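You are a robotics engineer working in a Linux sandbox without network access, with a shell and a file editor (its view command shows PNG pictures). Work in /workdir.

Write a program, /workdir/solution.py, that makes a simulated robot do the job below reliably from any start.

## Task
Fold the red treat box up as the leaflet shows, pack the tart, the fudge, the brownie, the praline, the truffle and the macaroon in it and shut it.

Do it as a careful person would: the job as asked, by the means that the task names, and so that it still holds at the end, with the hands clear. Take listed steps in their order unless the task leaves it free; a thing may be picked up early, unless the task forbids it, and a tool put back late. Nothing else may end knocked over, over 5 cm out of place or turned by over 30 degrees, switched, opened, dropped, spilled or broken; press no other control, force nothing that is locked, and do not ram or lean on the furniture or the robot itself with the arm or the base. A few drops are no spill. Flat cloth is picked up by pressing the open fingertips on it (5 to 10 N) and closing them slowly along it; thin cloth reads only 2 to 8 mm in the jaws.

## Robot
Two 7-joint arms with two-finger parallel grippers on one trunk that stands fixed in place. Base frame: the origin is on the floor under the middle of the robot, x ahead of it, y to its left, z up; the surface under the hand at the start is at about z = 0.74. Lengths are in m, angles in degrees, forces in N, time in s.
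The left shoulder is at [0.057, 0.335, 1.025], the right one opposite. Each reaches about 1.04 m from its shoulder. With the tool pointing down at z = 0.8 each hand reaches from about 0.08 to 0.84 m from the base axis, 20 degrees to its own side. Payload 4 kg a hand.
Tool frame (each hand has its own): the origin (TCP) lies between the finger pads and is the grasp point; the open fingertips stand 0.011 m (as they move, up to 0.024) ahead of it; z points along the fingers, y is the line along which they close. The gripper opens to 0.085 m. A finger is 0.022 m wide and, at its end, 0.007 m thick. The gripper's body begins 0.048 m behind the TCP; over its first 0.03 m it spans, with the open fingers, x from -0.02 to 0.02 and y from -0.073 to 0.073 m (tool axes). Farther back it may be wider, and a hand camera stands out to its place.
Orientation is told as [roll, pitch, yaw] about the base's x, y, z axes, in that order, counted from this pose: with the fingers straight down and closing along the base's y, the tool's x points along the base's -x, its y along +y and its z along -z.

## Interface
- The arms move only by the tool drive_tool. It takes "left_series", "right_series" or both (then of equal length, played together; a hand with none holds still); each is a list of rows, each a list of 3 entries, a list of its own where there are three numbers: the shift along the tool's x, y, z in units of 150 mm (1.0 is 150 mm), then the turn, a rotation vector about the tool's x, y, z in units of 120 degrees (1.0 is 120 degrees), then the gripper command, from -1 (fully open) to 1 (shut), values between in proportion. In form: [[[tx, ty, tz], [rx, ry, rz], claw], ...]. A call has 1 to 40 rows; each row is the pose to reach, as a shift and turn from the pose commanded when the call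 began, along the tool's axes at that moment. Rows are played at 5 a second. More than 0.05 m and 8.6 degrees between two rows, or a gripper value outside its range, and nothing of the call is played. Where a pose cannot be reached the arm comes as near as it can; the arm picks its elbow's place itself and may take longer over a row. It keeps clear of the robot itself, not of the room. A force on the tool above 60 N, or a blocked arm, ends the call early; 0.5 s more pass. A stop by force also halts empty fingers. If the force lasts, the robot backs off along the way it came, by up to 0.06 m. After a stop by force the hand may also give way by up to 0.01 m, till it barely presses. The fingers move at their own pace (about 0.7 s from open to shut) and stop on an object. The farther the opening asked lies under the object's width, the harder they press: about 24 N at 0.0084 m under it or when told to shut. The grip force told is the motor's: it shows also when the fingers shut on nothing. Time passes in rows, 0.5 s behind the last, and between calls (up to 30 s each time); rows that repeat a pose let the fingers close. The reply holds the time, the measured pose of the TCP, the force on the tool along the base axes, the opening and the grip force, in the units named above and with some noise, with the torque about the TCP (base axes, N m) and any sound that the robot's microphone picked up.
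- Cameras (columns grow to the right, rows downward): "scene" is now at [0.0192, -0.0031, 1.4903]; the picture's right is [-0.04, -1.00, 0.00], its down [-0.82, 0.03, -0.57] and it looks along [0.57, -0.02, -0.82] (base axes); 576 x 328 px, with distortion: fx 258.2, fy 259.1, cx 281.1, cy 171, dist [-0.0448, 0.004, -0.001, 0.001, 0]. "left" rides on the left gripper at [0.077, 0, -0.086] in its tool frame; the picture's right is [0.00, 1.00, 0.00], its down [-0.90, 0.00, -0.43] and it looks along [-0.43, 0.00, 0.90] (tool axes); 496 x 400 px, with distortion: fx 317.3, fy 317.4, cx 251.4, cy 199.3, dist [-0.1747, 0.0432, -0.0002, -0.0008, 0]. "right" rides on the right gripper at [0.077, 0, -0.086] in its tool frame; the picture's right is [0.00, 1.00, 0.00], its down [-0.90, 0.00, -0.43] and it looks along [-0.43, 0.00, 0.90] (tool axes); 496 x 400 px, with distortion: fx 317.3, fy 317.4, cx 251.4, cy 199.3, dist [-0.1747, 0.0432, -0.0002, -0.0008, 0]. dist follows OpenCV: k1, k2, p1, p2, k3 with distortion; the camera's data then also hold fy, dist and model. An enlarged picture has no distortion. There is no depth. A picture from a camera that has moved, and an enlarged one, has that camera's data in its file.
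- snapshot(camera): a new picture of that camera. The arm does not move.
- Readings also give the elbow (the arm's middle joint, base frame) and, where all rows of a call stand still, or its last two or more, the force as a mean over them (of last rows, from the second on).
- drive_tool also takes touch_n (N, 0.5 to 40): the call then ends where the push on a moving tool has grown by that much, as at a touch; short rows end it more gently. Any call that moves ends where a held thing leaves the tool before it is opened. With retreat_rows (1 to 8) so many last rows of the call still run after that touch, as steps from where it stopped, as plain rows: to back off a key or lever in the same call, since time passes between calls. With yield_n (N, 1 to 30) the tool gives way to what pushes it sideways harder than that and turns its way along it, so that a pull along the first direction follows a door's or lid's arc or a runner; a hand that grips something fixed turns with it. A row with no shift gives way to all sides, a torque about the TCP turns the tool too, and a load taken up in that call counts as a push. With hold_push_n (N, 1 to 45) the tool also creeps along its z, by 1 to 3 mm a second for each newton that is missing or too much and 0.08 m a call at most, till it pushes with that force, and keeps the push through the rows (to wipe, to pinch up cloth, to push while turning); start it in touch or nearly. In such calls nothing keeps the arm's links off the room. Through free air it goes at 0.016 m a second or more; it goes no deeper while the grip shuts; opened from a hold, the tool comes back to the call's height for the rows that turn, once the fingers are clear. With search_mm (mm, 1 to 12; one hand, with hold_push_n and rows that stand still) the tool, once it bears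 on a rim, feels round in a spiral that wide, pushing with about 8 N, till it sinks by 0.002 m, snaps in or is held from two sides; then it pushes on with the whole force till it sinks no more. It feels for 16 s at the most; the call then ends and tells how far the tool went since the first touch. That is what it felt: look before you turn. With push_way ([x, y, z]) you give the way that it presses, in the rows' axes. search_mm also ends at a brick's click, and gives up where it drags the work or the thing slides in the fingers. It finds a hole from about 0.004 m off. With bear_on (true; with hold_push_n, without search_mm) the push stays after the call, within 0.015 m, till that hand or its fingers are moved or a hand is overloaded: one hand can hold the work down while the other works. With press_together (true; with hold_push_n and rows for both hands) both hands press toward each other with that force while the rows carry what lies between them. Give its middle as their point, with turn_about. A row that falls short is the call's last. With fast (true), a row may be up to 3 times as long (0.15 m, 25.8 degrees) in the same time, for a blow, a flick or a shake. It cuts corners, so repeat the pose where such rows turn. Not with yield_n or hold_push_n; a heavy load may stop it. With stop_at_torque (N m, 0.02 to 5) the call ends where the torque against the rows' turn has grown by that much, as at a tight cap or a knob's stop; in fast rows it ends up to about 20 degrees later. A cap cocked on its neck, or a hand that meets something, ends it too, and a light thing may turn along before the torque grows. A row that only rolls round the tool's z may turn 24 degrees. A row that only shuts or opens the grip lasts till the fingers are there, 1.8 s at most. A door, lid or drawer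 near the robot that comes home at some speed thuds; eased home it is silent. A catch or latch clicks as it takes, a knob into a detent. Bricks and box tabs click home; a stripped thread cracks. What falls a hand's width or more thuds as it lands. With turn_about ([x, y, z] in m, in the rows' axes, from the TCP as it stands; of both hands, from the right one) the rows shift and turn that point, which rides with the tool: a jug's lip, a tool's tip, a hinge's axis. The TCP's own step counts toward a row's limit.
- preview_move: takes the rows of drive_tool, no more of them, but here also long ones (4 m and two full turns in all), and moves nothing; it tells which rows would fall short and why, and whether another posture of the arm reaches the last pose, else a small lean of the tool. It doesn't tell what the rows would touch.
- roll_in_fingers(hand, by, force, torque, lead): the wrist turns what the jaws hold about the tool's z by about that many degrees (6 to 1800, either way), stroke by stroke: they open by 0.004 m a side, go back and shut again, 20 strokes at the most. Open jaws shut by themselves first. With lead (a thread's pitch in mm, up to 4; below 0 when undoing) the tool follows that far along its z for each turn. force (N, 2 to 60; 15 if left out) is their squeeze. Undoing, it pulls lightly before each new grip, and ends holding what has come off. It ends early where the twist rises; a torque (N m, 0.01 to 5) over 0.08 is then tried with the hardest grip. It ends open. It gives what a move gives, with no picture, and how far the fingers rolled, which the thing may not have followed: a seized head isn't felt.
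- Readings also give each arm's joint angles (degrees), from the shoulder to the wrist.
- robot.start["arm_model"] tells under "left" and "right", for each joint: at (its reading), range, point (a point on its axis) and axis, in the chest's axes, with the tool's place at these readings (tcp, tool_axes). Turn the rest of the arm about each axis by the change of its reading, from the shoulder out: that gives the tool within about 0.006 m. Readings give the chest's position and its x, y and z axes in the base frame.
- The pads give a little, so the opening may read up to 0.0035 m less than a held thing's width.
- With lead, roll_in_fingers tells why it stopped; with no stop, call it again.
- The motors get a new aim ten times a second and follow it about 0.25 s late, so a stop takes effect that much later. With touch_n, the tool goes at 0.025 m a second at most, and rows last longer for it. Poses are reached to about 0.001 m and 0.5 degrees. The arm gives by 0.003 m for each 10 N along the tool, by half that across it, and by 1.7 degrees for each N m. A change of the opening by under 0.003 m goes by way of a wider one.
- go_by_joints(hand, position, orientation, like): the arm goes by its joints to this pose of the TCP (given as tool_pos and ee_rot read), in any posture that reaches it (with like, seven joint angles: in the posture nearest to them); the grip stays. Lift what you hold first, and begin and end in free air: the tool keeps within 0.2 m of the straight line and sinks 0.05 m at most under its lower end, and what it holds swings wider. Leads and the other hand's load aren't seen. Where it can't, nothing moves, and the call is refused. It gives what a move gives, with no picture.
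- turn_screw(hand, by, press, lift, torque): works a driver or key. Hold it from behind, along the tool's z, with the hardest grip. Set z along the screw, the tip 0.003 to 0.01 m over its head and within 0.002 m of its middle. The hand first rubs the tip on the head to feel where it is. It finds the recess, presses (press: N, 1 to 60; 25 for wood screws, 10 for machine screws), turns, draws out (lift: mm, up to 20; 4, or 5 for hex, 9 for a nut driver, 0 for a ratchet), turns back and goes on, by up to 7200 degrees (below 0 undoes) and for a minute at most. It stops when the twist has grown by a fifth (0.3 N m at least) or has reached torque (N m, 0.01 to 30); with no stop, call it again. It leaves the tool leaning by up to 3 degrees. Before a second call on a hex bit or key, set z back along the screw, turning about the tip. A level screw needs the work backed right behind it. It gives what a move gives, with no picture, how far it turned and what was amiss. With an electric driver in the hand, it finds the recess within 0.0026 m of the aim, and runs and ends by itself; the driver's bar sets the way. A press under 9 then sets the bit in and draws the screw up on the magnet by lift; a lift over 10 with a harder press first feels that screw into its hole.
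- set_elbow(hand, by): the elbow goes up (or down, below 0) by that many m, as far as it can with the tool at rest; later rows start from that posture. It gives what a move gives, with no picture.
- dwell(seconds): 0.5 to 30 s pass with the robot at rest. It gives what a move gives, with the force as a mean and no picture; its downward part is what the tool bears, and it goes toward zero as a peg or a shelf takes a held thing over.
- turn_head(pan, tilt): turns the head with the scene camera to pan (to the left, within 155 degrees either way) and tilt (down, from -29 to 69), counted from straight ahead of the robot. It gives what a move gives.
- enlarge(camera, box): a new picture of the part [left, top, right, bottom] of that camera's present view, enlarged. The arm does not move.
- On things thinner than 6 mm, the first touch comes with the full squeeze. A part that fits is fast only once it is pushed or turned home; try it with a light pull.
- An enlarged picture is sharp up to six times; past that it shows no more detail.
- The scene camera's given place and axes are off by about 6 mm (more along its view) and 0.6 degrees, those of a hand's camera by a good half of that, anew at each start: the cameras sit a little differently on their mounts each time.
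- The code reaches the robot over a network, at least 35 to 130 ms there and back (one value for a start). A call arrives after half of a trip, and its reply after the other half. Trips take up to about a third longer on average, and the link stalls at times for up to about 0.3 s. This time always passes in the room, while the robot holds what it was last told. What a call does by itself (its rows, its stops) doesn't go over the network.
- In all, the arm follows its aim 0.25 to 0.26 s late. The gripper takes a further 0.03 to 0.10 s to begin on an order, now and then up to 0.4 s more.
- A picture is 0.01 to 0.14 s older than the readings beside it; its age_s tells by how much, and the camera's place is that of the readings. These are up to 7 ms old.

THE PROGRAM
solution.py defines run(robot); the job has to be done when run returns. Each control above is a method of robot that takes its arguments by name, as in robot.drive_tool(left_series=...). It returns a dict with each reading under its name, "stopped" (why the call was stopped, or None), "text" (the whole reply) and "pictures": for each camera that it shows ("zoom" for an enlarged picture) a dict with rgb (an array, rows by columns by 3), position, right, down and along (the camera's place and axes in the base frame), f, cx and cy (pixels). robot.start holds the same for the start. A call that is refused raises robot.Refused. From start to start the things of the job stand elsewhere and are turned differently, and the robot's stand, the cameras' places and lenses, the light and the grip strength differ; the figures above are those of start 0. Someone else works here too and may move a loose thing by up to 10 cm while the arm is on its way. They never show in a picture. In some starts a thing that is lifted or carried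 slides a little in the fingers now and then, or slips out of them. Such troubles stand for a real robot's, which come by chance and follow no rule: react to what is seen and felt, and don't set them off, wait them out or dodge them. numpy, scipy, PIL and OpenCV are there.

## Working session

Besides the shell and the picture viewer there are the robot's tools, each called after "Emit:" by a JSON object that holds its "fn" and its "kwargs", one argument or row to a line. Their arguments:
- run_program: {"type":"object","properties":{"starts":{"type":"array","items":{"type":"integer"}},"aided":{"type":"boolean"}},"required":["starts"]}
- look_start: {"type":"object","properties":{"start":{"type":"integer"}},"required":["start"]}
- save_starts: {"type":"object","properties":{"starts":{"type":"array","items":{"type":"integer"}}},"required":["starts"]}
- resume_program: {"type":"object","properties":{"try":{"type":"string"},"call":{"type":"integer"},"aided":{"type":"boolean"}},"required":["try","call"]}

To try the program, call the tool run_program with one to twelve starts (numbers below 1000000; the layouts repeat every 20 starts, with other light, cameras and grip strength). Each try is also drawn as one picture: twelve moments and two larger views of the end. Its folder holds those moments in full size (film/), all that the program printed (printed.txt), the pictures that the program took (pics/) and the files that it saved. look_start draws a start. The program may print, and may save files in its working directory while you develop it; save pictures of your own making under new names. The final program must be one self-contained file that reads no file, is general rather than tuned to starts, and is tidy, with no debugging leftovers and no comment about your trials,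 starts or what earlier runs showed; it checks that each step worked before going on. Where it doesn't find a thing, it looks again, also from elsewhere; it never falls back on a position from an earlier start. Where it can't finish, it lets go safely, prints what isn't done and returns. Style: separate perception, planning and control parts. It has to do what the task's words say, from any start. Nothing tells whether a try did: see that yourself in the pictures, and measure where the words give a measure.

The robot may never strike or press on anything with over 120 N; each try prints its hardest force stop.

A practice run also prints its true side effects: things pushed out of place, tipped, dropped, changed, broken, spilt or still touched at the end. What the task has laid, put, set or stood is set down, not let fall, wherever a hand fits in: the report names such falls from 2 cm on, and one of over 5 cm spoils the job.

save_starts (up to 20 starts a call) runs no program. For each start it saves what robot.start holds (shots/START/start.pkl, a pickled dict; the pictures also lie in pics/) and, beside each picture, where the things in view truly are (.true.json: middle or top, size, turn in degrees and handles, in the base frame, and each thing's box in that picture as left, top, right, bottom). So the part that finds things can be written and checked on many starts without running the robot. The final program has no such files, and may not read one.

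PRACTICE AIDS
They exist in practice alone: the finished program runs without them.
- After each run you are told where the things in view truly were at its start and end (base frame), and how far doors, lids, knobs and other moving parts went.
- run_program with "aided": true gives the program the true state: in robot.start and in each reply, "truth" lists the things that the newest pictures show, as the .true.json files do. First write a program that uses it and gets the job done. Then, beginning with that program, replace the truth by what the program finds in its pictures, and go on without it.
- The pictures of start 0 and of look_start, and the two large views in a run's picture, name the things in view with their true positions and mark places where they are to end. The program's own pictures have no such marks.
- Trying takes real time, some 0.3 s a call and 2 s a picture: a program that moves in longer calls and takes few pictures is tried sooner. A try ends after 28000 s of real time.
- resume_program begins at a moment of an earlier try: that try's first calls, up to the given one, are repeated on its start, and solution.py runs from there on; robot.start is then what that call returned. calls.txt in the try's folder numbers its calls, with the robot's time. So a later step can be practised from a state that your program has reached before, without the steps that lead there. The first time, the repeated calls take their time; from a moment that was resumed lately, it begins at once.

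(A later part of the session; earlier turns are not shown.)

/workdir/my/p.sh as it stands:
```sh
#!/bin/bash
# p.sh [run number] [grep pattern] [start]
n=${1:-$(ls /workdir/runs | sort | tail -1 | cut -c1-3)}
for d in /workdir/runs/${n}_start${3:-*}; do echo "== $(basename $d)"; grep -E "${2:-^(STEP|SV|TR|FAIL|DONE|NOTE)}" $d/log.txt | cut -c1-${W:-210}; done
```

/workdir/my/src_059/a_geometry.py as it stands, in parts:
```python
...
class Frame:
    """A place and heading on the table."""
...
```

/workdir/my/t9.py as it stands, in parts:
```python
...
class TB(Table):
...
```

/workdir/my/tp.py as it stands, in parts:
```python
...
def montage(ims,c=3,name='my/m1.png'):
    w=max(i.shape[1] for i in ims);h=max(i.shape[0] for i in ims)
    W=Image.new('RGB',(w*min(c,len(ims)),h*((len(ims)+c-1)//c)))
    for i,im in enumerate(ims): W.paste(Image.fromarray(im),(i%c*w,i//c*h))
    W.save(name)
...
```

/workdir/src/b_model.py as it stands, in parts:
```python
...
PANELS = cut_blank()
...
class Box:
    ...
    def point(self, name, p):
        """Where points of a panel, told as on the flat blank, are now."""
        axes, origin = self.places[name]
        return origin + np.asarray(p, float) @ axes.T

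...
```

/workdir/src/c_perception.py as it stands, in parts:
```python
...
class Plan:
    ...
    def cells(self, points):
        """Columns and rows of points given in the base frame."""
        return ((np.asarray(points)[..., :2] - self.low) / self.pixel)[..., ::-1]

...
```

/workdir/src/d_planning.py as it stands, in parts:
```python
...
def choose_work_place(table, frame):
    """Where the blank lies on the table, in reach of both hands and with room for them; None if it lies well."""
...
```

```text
truly, at the start (base frame, m): red treat box middle [0.404, -0.222, 0.741], turned -171.0 degrees; tart middle [0.553, 0.09, 0.749], turned 165.0 degrees; red treat box inside top [0.404, -0.224, 0.743], turned -171.0 degrees; fudge middle [0.326, 0.269, 0.749], turned 20.0 degrees; brownie middle [0.441, 0.135, 0.749], turned -101.0 degrees; praline middle [0.315, 0.196, 0.748], turned 144.0 degrees; truffle middle [0.564, 0.168, 0.753], turned 66.0 degrees; macaroon middle [0.35, 0.069, 0.752], turned 36.0 degrees; red treat box left side middle [0.521, -0.204, 0.741], turned to 0.0 degrees (shut 90.0, open 0.0); red treat box left back ear middle [0.54, -0.325, 0.741], turned to 0.0 degrees (shut 90.0, open 0.0); red treat box left front ear middle [0.502, -0.083, 0.741], turned to -0.0 degrees (shut 90.0, open 0.0); red treat box back wall middle [0.423, -0.345, 0.741], turned to -0.0 degrees (shut 90.0, open 0.0); red treat box front wall middle [0.385, -0.099, 0.741], turned to -0.0 degrees (shut 90.0, open 0.0); red treat box wall top middle [0.38, -0.069, 0.741], turned to -0.0 degrees (shut 90.0, open 0.0); red treat box inner wall middle [0.375, -0.039, 0.741], turned to -0.0 degrees (shut 90.0, open 0.0); red treat box right side middle [0.286, -0.24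, 0.741], turned to 0.0 degrees (shut 90.0, open 0.0)
truly, at the end (base frame, m): red treat box middle [0.44, -0.116, 0.741], turned -175.0 degrees; tart middle [0.386, -0.096, 0.752], turned 169.0 degrees; red treat box inside top [0.44, -0.118, 0.743], turned -175.0 degrees; fudge middle [0.392, -0.157, 0.752], turned 5.0 degrees; brownie middle [0.437, -0.089, 0.752], turned -86.0 degrees; praline middle [0.491, -0.09, 0.751], turned 149.0 degrees; truffle middle [0.496, -0.148, 0.756], turned 63.0 degrees; macaroon middle [0.442, -0.15, 0.755], turned 41.0 degrees; red treat box lid flap middle [0.453, -0.277, 0.968], turned to 74.8 degrees (shut 90.0, open 0.0); red treat box right lid wing middle [0.365, -0.261, 0.877], turned to 90.8 degrees (shut 90.0, open 0.0); red treat box lid middle [0.453, -0.274, 0.868], turned to 32.0 degrees (shut 90.0, open 0.0); red treat box left lid wing middle [0.538, -0.247, 0.877], turned to 90.0 degrees (shut 90.0, open 0.0); red treat box wall top middle [0.433, -0.023, 0.797], turned to 82.8 degrees (shut 90.0, open 0.0); red treat box front wall middle [0.432, -0.019, 0.769], turned to 89.5 degrees (shut 90.0, open 0.0); red treat box inner wall middle [0.433, -0.026, 0.77], turned to 96.4 degrees (shut 90.0, open 0.0); red treat box right front ear middle [0.37, -0.028, 0.77], turned to 89.6 degrees (shut 90.0, open 0.0)
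truly, parts that move: red treat box left side turns from 90 (shut) to 0 (open) degrees: 0 at the start, 0 to 158.9 on the way, 88.8 at the end; red treat box left back ear turns from 90 (shut) to 0 (open) degrees: 0 at the start, -70.4 to 160.8 on the way, 86.8 at the end; red treat box left front ear turns from 90 (shut) to 0 (open) degrees: -0 at the start, -70.5 to 160.5 on the way, 89.6 at the end; red treat box back wall turns from 90 (shut) to 0 (open) degrees: -0 at the start, -0.1 to 90.4 on the way, 55.4 at the end; red treat box front wall turns from 90 (shut) to 0 (open) degrees: -0 at the start, -0 to 90.5 on the way, 89.5 at the end; red treat box wall top turns from 90 (shut) to 0 (open) degrees: -0 at the start, -0.2 to 97 on the way, 82.8 at the end; red treat box inner wall turns from 90 (shut) to 0 (open) degrees: -0 at the start, -0 to 108.9 on the way, 96.4 at the end; red treat box right side turns from 90 (shut) to 0 (open) degrees: 0 at the start, 0 to 158.9 on the way, 88.8 at the end

start 55: the program ran to its end; ended at 534 s after 291 calls; force stops 0; side effects: none; picture: runs/061_start55/film.png
truly, at the start (base frame, m): red treat box middle [0.467, -0.317, 0.741], turned 177.0 degrees; tart middle [0.311, 0.116, 0.749], turned 49.0 degrees; red treat box inside top [0.467, -0.319, 0.743], turned 177.0 degrees; fudge middle [0.425, -0.021, 0.749], turned -168.0 degrees; brownie middle [0.334, 0.256, 0.749], turned 165.0 degrees; praline middle [0.446, 0.192, 0.748], turned 165.0 degrees; truffle middle [0.655, 0.101, 0.753], turned 14.0 degrees; macaroon middle [0.64, 0.003, 0.752], turned -23.0 degrees; red treat box front wall middle [0.473, -0.193, 0.741], turned to -0.0 degrees (shut 90.0, open 0.0); red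 treat box wall top middle [0.475, -0.162, 0.741], turned to -0.0 degrees (shut 90.0, open 0.0); red treat box inner wall middle [0.476, -0.132, 0.741], turned to -0.0 degrees (shut 90.0, open 0.0); red treat box left front ear middle [0.592, -0.201, 0.741], turned to -0.0 degrees (shut 90.0, open 0.0); red treat box left side middle [0.587, -0.323, 0.741], turned to 0.0 degrees (shut 90.0, open 0.0); red treat box right front ear middle [0.354, -0.189, 0.741], turned to -0.0 degrees (shut 90.0, open 0.0); box leaflet middle [0.714, -0.35, 0.873], turned -95.0 degrees; red treat box right side middle [0.348, -0.312, 0.741], turned to 0.0 degrees (shut 90.0, open 0.0)
truly, at the end (base frame, m): red treat box middle [0.438, -0.086, 0.742], turned -169.0 degrees; tart middle [0.311, 0.116, 0.749], turned 49.0 degrees; red treat box inside top [0.439, -0.087, 0.743], turned -169.0 degrees; fudge middle [0.385, 0.151, 0.749], turned -93.0 degrees; brownie middle [0.334, 0.256, 0.749], turned 165.0 degrees; praline middle [0.446, 0.192, 0.748], turned 165.0 degrees; truffle middle [0.655, 0.101, 0.753], turned 14.0 degrees; macaroon middle [0.64, 0.003, 0.752], turned -23.0 degrees; red treat box lid flap middle [0.507, -0.437, 0.742], turned to 0.4 degrees (shut 90.0, open 0.0); red treat box right lid wing middle [0.38, -0.349, 0.748], turned to 17.6 degrees (shut 90.0, open 0.0); red treat box wall top middle [0.42, 0.006, 0.797], turned to 77.8 degrees (shut 90.0, open 0.0); red treat box front wall middle [0.42, 0.009, 0.769], turned to 89.6 degrees (shut 90.0, open 0.0); red treat box lid middle [0.485, -0.324, 0.741], turned to 0.0 degrees (shut 90.0, open 0.0); red treat box inner wall middle [0.421, 0.003, 0.771], turned to 101.3 degrees (shut 90.0, open 0.0);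 red treat box right front ear middle [0.359, -0.006, 0.77], turned to 89.6 degrees (shut 90.0, open 0.0); red treat box left lid wing middle [0.592, -0.307, 0.742], turned to 0.2 degrees (shut 90.0, open 0.0)
truly, parts that move: red treat box front wall turns from 90 (shut) to 0 (open) degrees: -0 at the start, -0 to 90.5 on the way, 89.6 at the end; red treat box wall top turns from 90 (shut) to 0 (open) degrees: -0 at the start, -0.3 to 80.4 on the way, 77.8 at the end; red treat box inner wall turns from 90 (shut) to 0 (open) degrees: -0 at the start, -0 to 121.9 on the way, 101.3 at the end; red treat box left front ear turns from 90 (shut) to 0 (open) degrees: -0 at the start, -71.7 to 164.3 on the way, 89.6 at the end; red treat box left side turns from 90 (shut) to 0 (open) degrees: 0 at the start, 0 to 159.2 on the way, 88.7 at the end; red treat box right front ear turns from 90 (shut) to 0 (open) degrees: -0 at the start, -69.8 to 158.5 on the way, 89.6 at the end; red treat box right side turns from 90 (shut) to 0 (open) degrees: 0 at the start, 0 to 158.6 on the way, 88.7 at the end; red treat box right lid wing turns from 90 (shut) to 0 (open) degrees: 0 at the start, 0 to 42.3 on the way, 17.6 at the end

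start 56: the program ran to its end; ended at 653 s after 401 calls; force stops 0; side effects: none; picture: runs/061_start56/film.png
truly, at the start (base frame, m): red treat box middle [0.562, -0.22, 0.742], turned 162.0 degrees; tart middle [0.368, 0.104, 0.749], turned 157.0 degrees; red treat box inside top [0.561, -0.221, 0.743], turned 162.0 degrees; fudge middle [0.384, -0.058, 0.749], turned 59.0 degrees; brownie middle [0.493, 0.031, 0.749], turned -77.0 degrees; praline middle [0.528, 0.202, 0.748], turned 62.0 degrees; truffle middle [0.549, 0.091, 0.753], turned 176.0 degrees; macaroon middle [0.645, 0.111, 0.752], turned -15.0 degrees; red treat box right side middle [0.449, -0.182, 0.742], turned to -0.0 degrees (shut 90.0, open 0.0); red treat box right front ear middle [0.488, -0.066, 0.741], turned to 0.0 degrees (shut 90.0, open 0.0); red treat box front wall middle [0.601, -0.102, 0.741], turned to 0.0 degrees (shut 90.0, open 0.0); red treat box wall top middle [0.611, -0.073, 0.741], turned to 0.0 degrees (shut 90.0, open 0.0); red treat box inner wall middle [0.621, -0.044, 0.741], turned to 0.0 degrees (shut 90.0, open 0.0); red treat box right back ear middle [0.41, -0.298, 0.742], turned to 0.0 degrees (shut 90.0, open 0.0); red treat box back wall middle [0.522, -0.338, 0.742], turned to -0.0 degrees (shut 90.0, open 0.0); red treat box left side middle [0.675, -0.258, 0.742], turned to 0.0 degrees (shut 90.0, open 0.0)
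truly, at the end (base frame, m): red treat box middle [0.53, -0.185, 0.741], turned -178.0 degrees; tart middle [0.478, -0.161, 0.752], turned 155.0 degrees; red treat box inside top [0.53, -0.187, 0.743], turned -178.0 degrees; fudge middle [0.473, -0.223, 0.752], turned 2.0 degrees; brownie middle [0.526, -0.159, 0.752], turned -88.0 degrees; praline middle [0.583, -0.162, 0.751], turned 64.0 degrees; truffle middle [0.584, -0.22, 0.756], turned 179.0 degrees; macaroon middle [0.533, -0.221, 0.755], turned -13.0 degrees; red treat box right back ear middle [0.47, -0.281, 0.769], turned to 89.5 degrees (shut 90.0, open 0.0); red treat box back wall middle [0.533, -0.283, 0.769], turned to 87.6 degrees (shut 90.0, open 0.0); red treat box left back ear middle [0.595, -0.277, 0.769], turned to 89.5 degrees (shut 90.0, open 0.0)
truly, parts that move: red treat box right side turns from 90 (shut) to 0 (open) degrees: -0 at the start, -0 to 158.6 on the way, 89.7 at the end; red treat box right front ear turns from 90 (shut) to 0 (open) degrees: 0 at the start, -69.8 to 162.1 on the way, 89.6 at the end; red treat box front wall turns from 90 (shut) to 0 (open) degrees: 0 at the start, 0 to 90.4 on the way, 89.5 at the end; red treat box wall top turns from 90 (shut) to 0 (open) degrees: 0 at the start, -0.3 to 97.2 on the way, 85.5 at the end; red treat box inner wall turns from 90 (shut) to 0 (open) degrees: 0 at the start, 0 to 109 on the way, 93.7 at the end; red treat box right back ear turns from 90 (shut) to 0 (open) degrees: 0 at the start, -69.8 to 165.5 on the way, 89.5 at the end; red treat box back wall turns from 90 (shut) to 0 (open) degrees: -0 at the start, -0.3 to 90.5 on the way, 87.6 at the end; red treat box left side turns from 90 (shut) to 0 (open)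 degrees: 0 at the start, 0 to 159.2 on the way, 89.5 at the end

start 57: the program ran to its end; ended at 547 s after 334 calls; force stops 0; side effects: none; picture: runs/061_start57/film.png
truly, at the start (base frame, m): red treat box middle [0.527, -0.206, 0.741], turned -180.0 degrees; tart middle [0.404, 0.087, 0.749], turned 153.0 degrees; red treat box inside top [0.527, -0.208, 0.743], turned -180.0 degrees; fudge middle [0.56, 0.177, 0.749], turned -145.0 degrees; brownie middle [0.401, 0.225, 0.749], turned -163.0 degrees; praline middle [0.539, 0.277, 0.748], turned 130.0 degrees; truffle middle [0.619, 0.058, 0.753], turned -115.0 degrees; macaroon middle [0.625, 0.31, 0.752], turned 7.0 degrees; red treat box right side middle [0.408, -0.207, 0.741], turned to 0.0 degrees (shut 90.0, open 0.0); red treat box front wall middle [0.527, -0.082, 0.741], turned to -0.0 degrees (shut 90.0, open 0.0); red treat box back wall middle [0.528, -0.331, 0.741], turned to -0.0 degrees (shut 90.0, open 0.0); red treat box left side middle [0.647, -0.206, 0.741], turned to 0.0 degrees (shut 90.0, open 0.0); red treat box wall top middle [0.527, -0.051, 0.741], turned to -0.0 degrees (shut 90.0, open 0.0); red treat box right front ear middle [0.408, -0.084, 0.741], turned to -0.0 degrees (shut 90.0, open 0.0); red treat box right back ear middle [0.409, -0.33, 0.741], turned to 0.0 degrees (shut 90.0, open 0.0); red treat box inner wall middle [0.526, -0.021, 0.741], turned to -0.0 degrees (shut 90.0, open 0.0)
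truly, at the end (base frame, m): red treat box middle [0.488, -0.089, 0.741], turned 179.0 degrees; tart middle [0.438, -0.063, 0.752], turned 153.0 degrees; red treat box inside top [0.488, -0.091, 0.743], turned 179.0 degrees; fudge middle [0.436, -0.124, 0.752], turned 179.0 degrees; brownie middle [0.49, -0.062, 0.752], turned 179.0 degrees; praline middle [0.544, -0.066, 0.751], turned 129.0 degrees; truffle middle [0.541, -0.126, 0.756], turned -116.0 degrees; macaroon middle [0.487, -0.122, 0.755], turned 7.0 degrees; red treat box wall top middle [0.489, 0.004, 0.797], turned to 79.0 degrees (shut 90.0, open 0.0); red treat box front wall middle [0.489, 0.008, 0.769], turned to 89.6 degrees (shut 90.0, open 0.0); red treat box lid flap middle [0.489, -0.004, 0.777], turned to 88.3 degrees (shut 90.0, open 0.0); red treat box inner wall middle [0.489, 0.0, 0.771], turned to 100.1 degrees (shut 90.0, open 0.0); red treat box left front ear middle [0.552, 0.004, 0.769], turned to 89.6 degrees (shut 90.0, open 0.0)
truly, parts that move: red treat box right side turns from 90 (shut) to 0 (open) degrees: 0 at the start, 0 to 158.4 on the way, 89.5 at the end; red treat box front wall turns from 90 (shut) to 0 (open) degrees: -0 at the start, -0 to 90.6 on the way, 89.6 at the end; red treat box back wall turns from 90 (shut) to 0 (open) degrees: -0 at the start, -0.1 to 90.5 on the way, 87.6 at the end; red treat box left side turns from 90 (shut) to 0 (open) degrees: 0 at the start, 0 to 159.5 on the way, 89.5 at the end; red treat box wall top turns from 90 (shut) to 0 (open) degrees: -0 at the start, -0.2 to 81.4 on the way, 79 at the end; red treat box right front ear turns from 90 (shut) to 0 (open) degrees: -0 at the start, -69 to 159.7 on the way, 89.6 at the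 end; red treat box right back ear turns from 90 (shut) to 0 (open) degrees: 0 at the start, -68.9 to 160.9 on the way, 89.5 at the end; red treat box inner wall turns from 90 (shut) to 0 (open) degrees: -0 at the start, -0 to 124.8 on the way, 100.1 at the end

start 58: the program ran to its end; ended at 567 s after 333 calls; force stops 0; side effects: none; picture: runs/061_start58/film.png
truly, at the start (base frame, m): red treat box middle [0.605, -0.155, 0.741], turned -173.0 degrees; tart middle [0.768, 0.087, 0.749], turned 4.0 degrees; red treat box inside top [0.605, -0.157, 0.743], turned -173.0 degrees; fudge middle [0.638, 0.176, 0.749], turned 63.0 degrees; brownie middle [0.629, 0.271, 0.749], turned 29.0 degrees; praline middle [0.463, 0.261, 0.748], turned 153.0 degrees; truffle middle [0.567, 0.155, 0.753], turned -159.0 degrees; macaroon middle [0.485, 0.104, 0.752], turned 45.0 degrees; red treat box right front ear middle [0.472, -0.048, 0.741], turned to -0.0 degrees (shut 90.0, open 0.0); red treat box right side middle [0.487, -0.17, 0.741], turned to 0.0 degrees (shut 90.0, open 0.0); red treat box front wall middle [0.59, -0.032, 0.741], turned to -0.0 degrees (shut 90.0, open 0.0); red treat box wall top middle [0.586, -0.001, 0.741], turned to -0.0 degrees (shut 90.0, open 0.0); red treat box inner wall middle [0.582, 0.029, 0.741], turned to -0.0 degrees (shut 90.0, open 0.0); red treat box right back ear middle [0.503, -0.291, 0.741], turned to 0.0 degrees (shut 90.0, open 0.0); red treat box back wall middle [0.621, -0.278, 0.741], turned to -0.0 degrees (shut 90.0, open 0.0); red treat box left front ear middle [0.708, -0.018, 0.741], turned to -0.0 degrees (shut 90.0, open 0.0)
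truly, at the end (base frame, m): red treat box middle [0.546, -0.063, 0.741], turned -179.0 degrees; tart middle [0.492, -0.041, 0.752], turned 27.0 degrees; red treat box inside top [0.546, -0.065, 0.743], turned -179.0 degrees; fudge middle [0.499, -0.099, 0.752], turned 1.0 degrees; brownie middle [0.548, -0.037, 0.752], turned 1.0 degrees; praline middle [0.601, -0.039, 0.751], turned 155.0 degrees; truffle middle [0.601, -0.097, 0.756], turned -157.0 degrees; macaroon middle [0.545, -0.099, 0.755], turned 46.0 degrees; red treat box wall top middle [0.544, 0.03, 0.797], turned to 80.5 degrees (shut 90.0, open 0.0); red treat box front wall middle [0.544, 0.033, 0.769], turned to 89.6 degrees (shut 90.0, open 0.0); red treat box lid flap middle [0.544, 0.022, 0.779], turned to 88.8 degrees (shut 90.0, open 0.0); red treat box inner wall middle [0.544, 0.026, 0.771], turned to 98.7 degrees (shut 90.0, open 0.0); red treat box left front ear middle [0.606, 0.031, 0.769], turned to 89.6 degrees (shut 90.0, open 0.0); red treat box right lid wing middle [0.459, -0.068, 0.778], turned to 90.9 degrees (shut 90.0, open 0.0); red treat box right side middle [0.454, -0.065, 0.769], turned to 89.5 degrees (shut 90.0, open 0.0)
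truly, parts that move: red treat box right front ear turns from 90 (shut) to 0 (open) degrees: -0 at the start, -69.5 to 161.5 on the way, 89.6 at the end; red treat box right side turns from 90 (shut) to 0 (open) degrees: 0 at the start, 0 to 158.5 on the way, 89.5 at the end; red treat box front wall turns from 90 (shut) to 0 (open) degrees: -0 at the start, -0 to 90.5 on the way, 89.6 at the end; red treat box wall top turns from 90 (shut) to 0 (open) degrees: -0 at the start, -0.3 to 96.7 on the way, 80.5 at the end; red treat box inner wall turns from 90 (shut) to 0 (open) degrees: -0 at the start, -0 to 108.7 on the way, 98.7 at the end; red treat box right back ear turns from 90 (shut) to 0 (open) degrees: 0 at the start, -69.4 to 162.8 on the way, 89.5 at the end; red treat box back wall turns from 90 (shut) to 0 (open) degrees: -0 at the start, -0.1 to 90.4 on the way, 87.6 at the end; red treat box left front ear turns from 90 (shut) to 0 (open) degrees: -0 at the start, -72.7 to 161.9 on the way, 89.6 at the end

start 59: the program ran to its end; ended at 597 s after 376 calls; force stops 0; side effects: none; picture: runs/061_start59/film.png
truly, at the start (base frame, m): red treat box middle [0.45, -0.196, 0.741], turned -175.0 degrees; tart middle [0.289, 0.074, 0.749], turned 139.0 degrees; red treat box inside top [0.45, -0.198, 0.743], turned -175.0 degrees; fudge middle [0.551, 0.22, 0.749], turned -76.0 degrees; brownie middle [0.433, 0.107, 0.749], turned 61.0 degrees; praline middle [0.347, 0.179, 0.748], turned 87.0 degrees; truffle middle [0.259, 0.207, 0.753], turned -161.0 degrees; macaroon middle [0.377, 0.265, 0.752], turned -106.0 degrees; red treat box left front ear middle [0.557, -0.063, 0.741], turned to -0.0 degrees (shut 90.0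, open 0.0); red treat box left side middle [0.568, -0.185, 0.741], turned to 0.0 degrees (shut 90.0, open 0.0); red treat box front wall middle [0.439, -0.072, 0.741], turned to -0.0 degrees (shut 90.0, open 0.0); red treat box wall top middle [0.436, -0.041, 0.741], turned to -0.0 degrees (shut 90.0, open 0.0); red treat box inner wall middle [0.433, -0.011, 0.741], turned to -0.0 degrees (shut 90.0, open 0.0); box leaflet middle [0.759, -0.26, 0.873], turned -95.0 degrees; red treat box left back ear middle [0.579, -0.307, 0.741], turned to 0.0 degrees (shut 90.0, open 0.0); red treat box back wall middle [0.461, -0.32, 0.741], turned to -0.0 degrees (shut 90.0, open 0.0)
truly, at the end (base frame, m): red treat box middle [0.431, -0.148, 0.741], turned 180.0 degrees; tart middle [0.378, -0.124, 0.752], turned 139.0 degrees; red treat box inside top [0.431, -0.149, 0.743], turned 180.0 degrees; fudge middle [0.379, -0.184, 0.752], turned 0.0 degrees; brownie middle [0.431, -0.122, 0.752], turned 90.0 degrees; praline middle [0.483, -0.126, 0.751], turned 87.0 degrees; truffle middle [0.482, -0.184, 0.756], turned -161.0 degrees; macaroon middle [0.431, -0.181, 0.755], turned -106.0 degrees; red treat box right back ear middle [0.368, -0.241, 0.769], turned to 89.5 degrees (shut 90.0, open 0.0); red treat box back wall middle [0.431, -0.245, 0.769], turned to 87.6 degrees (shut 90.0, open 0.0); red treat box wall top middle [0.431, -0.054, 0.797], turned to 81.3 degrees (shut 90.0, open 0.0); red treat box left back ear middle [0.493, -0.241, 0.769], turned to 89.5 degrees (shut 90.0, open 0.0); red treat box front wall middle [0.431, -0.051, 0.769], turned to 89.6 degrees (shut 90.0, open 0.0); red treat box right front ear middle [0.368, -0.054, 0.769], turned to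 89.6 degrees (shut 90.0, open 0.0); red treat box lid flap middle [0.431, -0.062, 0.777], turned to 88.4 degrees (shut 90.0, open 0.0); red treat box inner wall middle [0.431, -0.058, 0.77], turned to 97.9 degrees (shut 90.0, open 0.0)
truly, parts that move: red treat box left front ear turns from 90 (shut) to 0 (open) degrees: -0 at the start, -70.3 to 161.7 on the way, 89.6 at the end; red treat box left side turns from 90 (shut) to 0 (open) degrees: 0 at the start, 0 to 158.9 on the way, 89.7 at the end; red treat box front wall turns from 90 (shut) to 0 (open) degrees: -0 at the start, -0 to 90.5 on the way, 89.6 at the end; red treat box wall top turns from 90 (shut) to 0 (open) degrees: -0 at the start, -0.2 to 97.4 on the way, 81.3 at the end; red treat box inner wall turns from 90 (shut) to 0 (open) degrees: -0 at the start, -0 to 109.4 on the way, 97.9 at the end; red treat box left back ear turns from 90 (shut) to 0 (open) degrees: 0 at the start, -70.2 to 165.7 on the way, 89.5 at the end; red treat box back wall turns from 90 (shut) to 0 (open) degrees: -0 at the start, -0.1 to 90.5 on the way, 87.6 at the end; red treat box right lid wing turns from 90 (shut) to 0 (open) degrees: 0 at the start, 0 to 154.1 on the way, 90.5 at the end
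```

```bash
cd /workdir; my/p.sh 061 '^(FAIL|DONE|NOTE red)' | cut -c1-260; W=170 my/p.sh 061 '^(STEP|FAIL)' 35;  W=170 my/p.sh 061 '^(STEP|FAIL)' 55
```

```text
== 061_start35
FAIL try Failure('stopped in row 14 (left hand): the force on the tool passed its limit at 60 N (the readings are from after the  pry:1413 <- catch_front:1504 <- fold_front:1588 J 28,38,-10,110,11,33,-135 -23,4
FAIL try Failure('stopped in row 4 (left hand): the force on the tool passed its limit at 60 N (the readings are from after the s pry:1413 <- catch_front:1504 <- fold_front:1588 J 35,38,1,110,-1,32,-124 -10,39,
FAIL try Failure('the front wall does not come off the table') catch_front:1509 <- fold_front:1588 J 47,35,18,110,-17,37,-108 -10,39,-18,126,-33,15,28
FAIL end Failure('stopped in row 14 (left hand): the force on the tool passed its limit at 60 N (the readings are from after the  pry:1413 <- catch_front:1504 <- fold_front:1588 <- attempt:1336 <- attempt:1340 
== 061_start36
NOTE red beyond 0.0
DONE t594 at 531,-190,740 0.4
== 061_start44
NOTE red beyond 0.0
DONE t597 at 542,-61,740 -2.5
== 061_start45
NOTE red beyond 0.0
DONE t582 at 479,-97,740 0.5
== 061_start52
NOTE red beyond 0.0
DONE t570 at 517,-57,740 -0.3
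== 061_start53
NOTE red beyond 0.0
DONE t535 at 451,-122,740 3.4
== 061_start54
FAIL try Failure("the lid's wings catch on the sides") swing_lid_over:1841 <- bring_lid_in:1852 <- shut_lid:1862 J 10,43,-25,113,-36,14,4 -30,39,-26,113,-27,41,-56
FAIL end Failure("the lid's wings catch on the sides") swing_lid_over:1841 <- bring_lid_in:1852 <- shut_lid:1862 <- attempt:1336 <- attempt:1340 J 12,6,6,102,-0,72,-7 -51,10,-17,98,3,72,33
== 061_start55
FAIL try Failure('the right hand did not get where it was sent') crease:1426 <- fold_up:1447 <- fold_wings:1600 J 39,62,-21,70,-11,33,-35 -4,32,-36,145,63,35,-92
FAIL try Failure('the near wing does not stay up') fold_up:1451 <- fold_wings:1600 J 38,61,-21,76,-23,26,-23 25,16,48,138,-22,34,43
FAIL try Failure('the near wing does not stay up') fold_up:1451 <- fold_wings:1600 J 55,56,-2,80,-13,16,-48 23,21,46,131,-25,37,51
FAIL end Failure('the right hand did not get where it was sent') crease:1426 <- fold_up:1447 <- fold_wings:1600 <- attempt:1336 <- attempt:1340 J 19,6,14,103,-1,71,-5 14,16,66,99,-15,75,55
== 061_start56
NOTE red beyond 0.0
DONE t652 at 530,-187,740 2.1
== 061_start57
NOTE red beyond 0.0
DONE t547 at 489,-91,740 -0.6
== 061_start58
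NOTE red beyond 0.0
DONE t567 at 546,-65,740 1.3
== 061_start59
FAIL try Failure('the flat box is not to be seen') find_blank:1357 J 119,-27,87,105,27,78,-38 -33,10,4,98,-1,73,38
NOTE red beyond 0.0
DONE t596 at 432,-149,740 -0.1
== 061_start35
STEP find_blank #0 t0 at 500,-150,740 0.0 J 0,34,-42,72,22,82,140 -26,32,-65,84,29,82,141
STEP slide_blank #14 t26 at 467,-316,740 -2.4 J 48,60,-14,37,12,84,-57 -22,40,3,108,-4,32,28
STEP fold_sides #45 t67 at 405,-139,740 0.0 J 10,27,-37,113,27,34,-64 -26,21,-2,116,-13,46,33
STEP fold_ears #87 t130 at 405,-139,740 0.2 J 29,45,-19,116,31,-2,-70 12,39,-10,90,8,51,-23
STEP fold_front #121 t180 at 405,-139,740 0.3 J 29,34,-39,111,28,33,-83 -24,45,-38,125,22,15,-25
FAIL try Failure('stopped in row 14 (left hand): the force on the tool passed its limit at 60 N (the readings are from after the  pry:1413 <- catch_front:1504 <- fold_fro
FAIL try Failure('stopped in row 4 (left hand): the force on the tool passed its limit at 60 N (the readings are from after the s pry:1413 <- catch_front:1504 <- fold_fro
FAIL try Failure('the front wall does not come off the table') catch_front:1509 <- fold_front:1588 J 47,35,18,110,-17,37,-108 -10,39,-18,126,-33,15,28
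FAIL end Failure('stopped in row 14 (left hand): the force on the tool passed its limit at 60 N (the readings are from after the  pry:1413 <- catch_front:1504 <- fold_fro
== 061_start55
STEP find_blank #0 t0 at 500,-150,740 0.0 J -13,31,-51,78,24,82,142 -19,32,-56,85,27,77,141
STEP slide_blank #14 t28 at 467,-317,740 -2.7 J 48,59,-15,39,13,83,-58 -22,40,4,109,-5,31,30
STEP fold_sides #45 t71 at 420,-91,740 -3.1 J -4,29,-45,114,29,35,-55 -14,19,2,118,-15,44,24
STEP fold_ears #88 t136 at 421,-91,740 -3.0 J 16,46,-26,117,37,1,-65 20,41,-1,84,1,55,-24
STEP fold_front #121 t187 at 420,-91,740 -3.0 J 17,33,-45,116,29,32,-76 -14,45,-35,123,21,13,-35
STEP fold_wings #156 t254 at 421,-91,740 -2.8 J 43,29,-6,98,4,39,-48 -59,18,-45,133,22,36,-6
FAIL try Failure('the right hand did not get where it was sent') crease:1426 <- fold_up:1447 <- fold_wings:1600 J 39,62,-21,70,-11,33,-35 -4,32,-36,145,63,35,-92
FAIL try Failure('the near wing does not stay up') fold_up:1451 <- fold_wings:1600 J 38,61,-21,76,-23,26,-23 25,16,48,138,-22,34,43
FAIL try Failure('the near wing does not stay up') fold_up:1451 <- fold_wings:1600 J 55,56,-2,80,-13,16,-48 23,21,46,131,-25,37,51
FAIL end Failure('the right hand did not get where it was sent') crease:1426 <- fold_up:1447 <- fold_wings:1600 <- attempt:1336 <- attempt:1340 J 19,6,14,103,-1,71,-5 14,
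```

```bash
cd /workdir; W=190 my/p.sh 061 . 35 | sed -n '/STEP slide_blank/,/STEP fold_sides/p' | grep -v "press\|ease" | head -40;  W=190 my/p.sh 061 . 35 | sed -n '/STEP fold_front/,/FAIL/p'
```

```text
STEP slide_blank #14 t26 at 467,-316,740 -2.4 J 48,60,-14,37,12,84,-57 -22,40,3,108,-4,32,28
  drag #15 t29 L(-0,180,5)F(-0,-0,0) R(1,-280,4)F(-0,1,0) |  box(0,-1,-1)
  drag #18 t35 L(-78,352,2)F(4,-8,17) R(-54,-106,2)F(3,-10,26) |  box(-45,130,0)
  drag #20 t38 L(-78,355,119)F(-0,0,1) R(-54,-106,121)F(1,-0,-0) |  box(-46,132,0)
  drag #23 t40 L(0,179,5)F(0,1,1) R(1,-280,3)F(1,1,2) |  box(2,-1,-1)
  drag #25 t44 L(-28,223,4)F(4,-4,15) R(-12,-240,2)F(2,-10,22) |  box(-14,32,0)
  drag #27 t47 L(-27,224,121)F(1,-0,1) R(-13,-240,121)F(-1,0,0) |  box(-14,33,0)
  drag #30 t49 L(0,181,5)F(-1,-0,1) R(1,-279,3)F(1,1,1) |  box(1,-0,-1)
  drag #33 t54 L(-8,188,4)F(5,-4,15) R(-2,-273,3)F(3,-8,17) |  box(-4,5,0)
  drag #35 t57 L(-9,188,118)F(0,-0,-0) R(-2,-273,120)F(-0,-1,-1) |  box(-4,6,0)
  drag #38 t59 L(-0,181,5)F(0,1,0) R(1,-280,4)F(-1,0,-1) |  box(1,0,0)
  drag #41 t64 L(-1,183,4)F(3,-5,14) R(0,-278,3)F(-1,-8,18) |  box(0,1,0)
  drag #43 t67 L(-1,186,120)F(-0,0,-0) R(-1,-276,120)F(-0,-0,-1) |  box(0,3,0)
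STEP fold_sides #45 t67 at 405,-139,740 0.0 J 10,27,-37,113,27,34,-64 -26,21,-2,116,-13,46,33
STEP fold_front #121 t180 at 405,-139,740 0.3 J 29,34,-39,111,28,33,-83 -24,45,-38,125,22,15,-25
  press #122 t182 L(-124,70,90)F(-0,-0,0) R(1,-57,2)F(-1,-7,39) | fbe=82 ffe=81 fs=89 nbe=84 nfe=83 ns=90 box(1,-0,-0)
  press #123 t184 L(-124,70,90)F(0,-0,-0) R(1,-57,2)F(1,-8,29) | fbe=82 ffe=81 fs=89 nbe=84 nfe=83 ns=90 box(1,-0,-0)
  press #124 t185 L(-124,70,90)F(1,0,0) R(1,-57,2)F(-1,-5,34) | fbe=82 ffe=81 fs=89 nbe=84 nfe=83 ns=90 box(1,-0,-0)
  bear #125 t186 L(-124,70,90)F(-0,1,-1) R(1,-57,2)F(-1,-7,30) | fbe=82 ffe=81 fs=89 nbe=84 nfe=83 ns=90 box(1,-0,-0)
  pry #126 t190 L(2,226,17)F(0,-0,2) R(0,-57,3)F(-1,-2,4) | fbe=82 ffe=81 fs=89 nbe=84 ns=90 box(1,-0,-0) stops so far: 1, the hardest at 60 N stopped in row 14 (left hand): the force on the
FAIL try Failure('stopped in row 14 (left hand): the force on the tool passed its limit at 60 N (the readings are from after the  pry:1413 <- catch_front:1504 <- fold_front:1588 J 28,38,-10,
```

View /workdir/runs/061_start35/film.png

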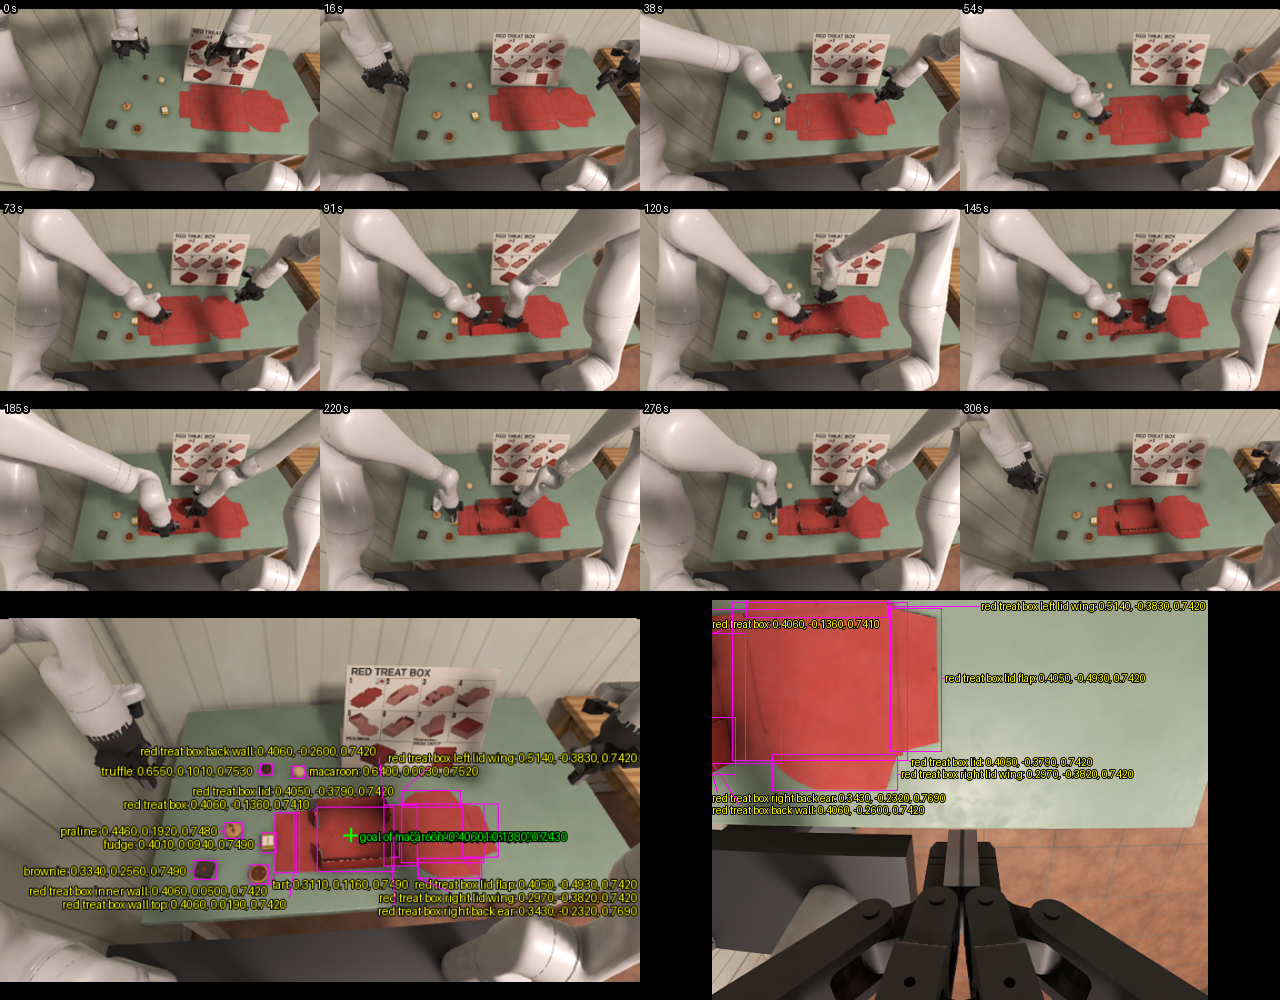

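```bash
cd /workdir; cat > my/t30.py <<'EOF'
import sys; A=sys.argv[1:]; sys.argv=['x']
exec(open('my/t9.py').read()); exec(open('src/d_planning.py').read())
import zlib,base64
def table_of(run,k=1):
    R=[eval(l) for l in open(f'runs/{run}/states.txt')]
    top,free=pickle.loads(zlib.decompress(base64.b64decode(R[k]['table']))); T=TB(top); T.free=free
    return T,R
if A:
  ims=[]
  for run in A:
    T,R=table_of(run)
    im=np.stack([T.top*90+T.free*120]*3,-1).astype(np.uint8); im=cv2.resize(im,None,fx=2,fy=2,interpolation=cv2.INTER_NEAREST)
    f0=Frame(*R[1]['frame']); g=choose_work_place(T,f0)
    for f,c in ((f0,(255,0,0)),(g,(0,0,255)),(Frame(*R[2]['frame']),(0,160,0))):
        if f is None: continue
        for p in PANELS.values():
            cv2.polylines(im,[np.round(T.plan.cells(f.point(p.corners))*2).astype(np.int32)],True,c,1)
    ims.append(np.ascontiguousarray(im[::-1,::-1]))
  montage(ims,2)
EOF
python3 my/t30.py 061_start35 061_start55 061_start54 061_start59; ls runs | grep "start15$"; ls runs/061_start35/pics | head
```

```text
040_start15
047_start15
050_start15
000_left.json
000_left.png
000_right.json
000_right.png
000_scene.json
000_scene.png
006_scene.json
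006_scene.png
007_zoom.json
007_zoom.png
```

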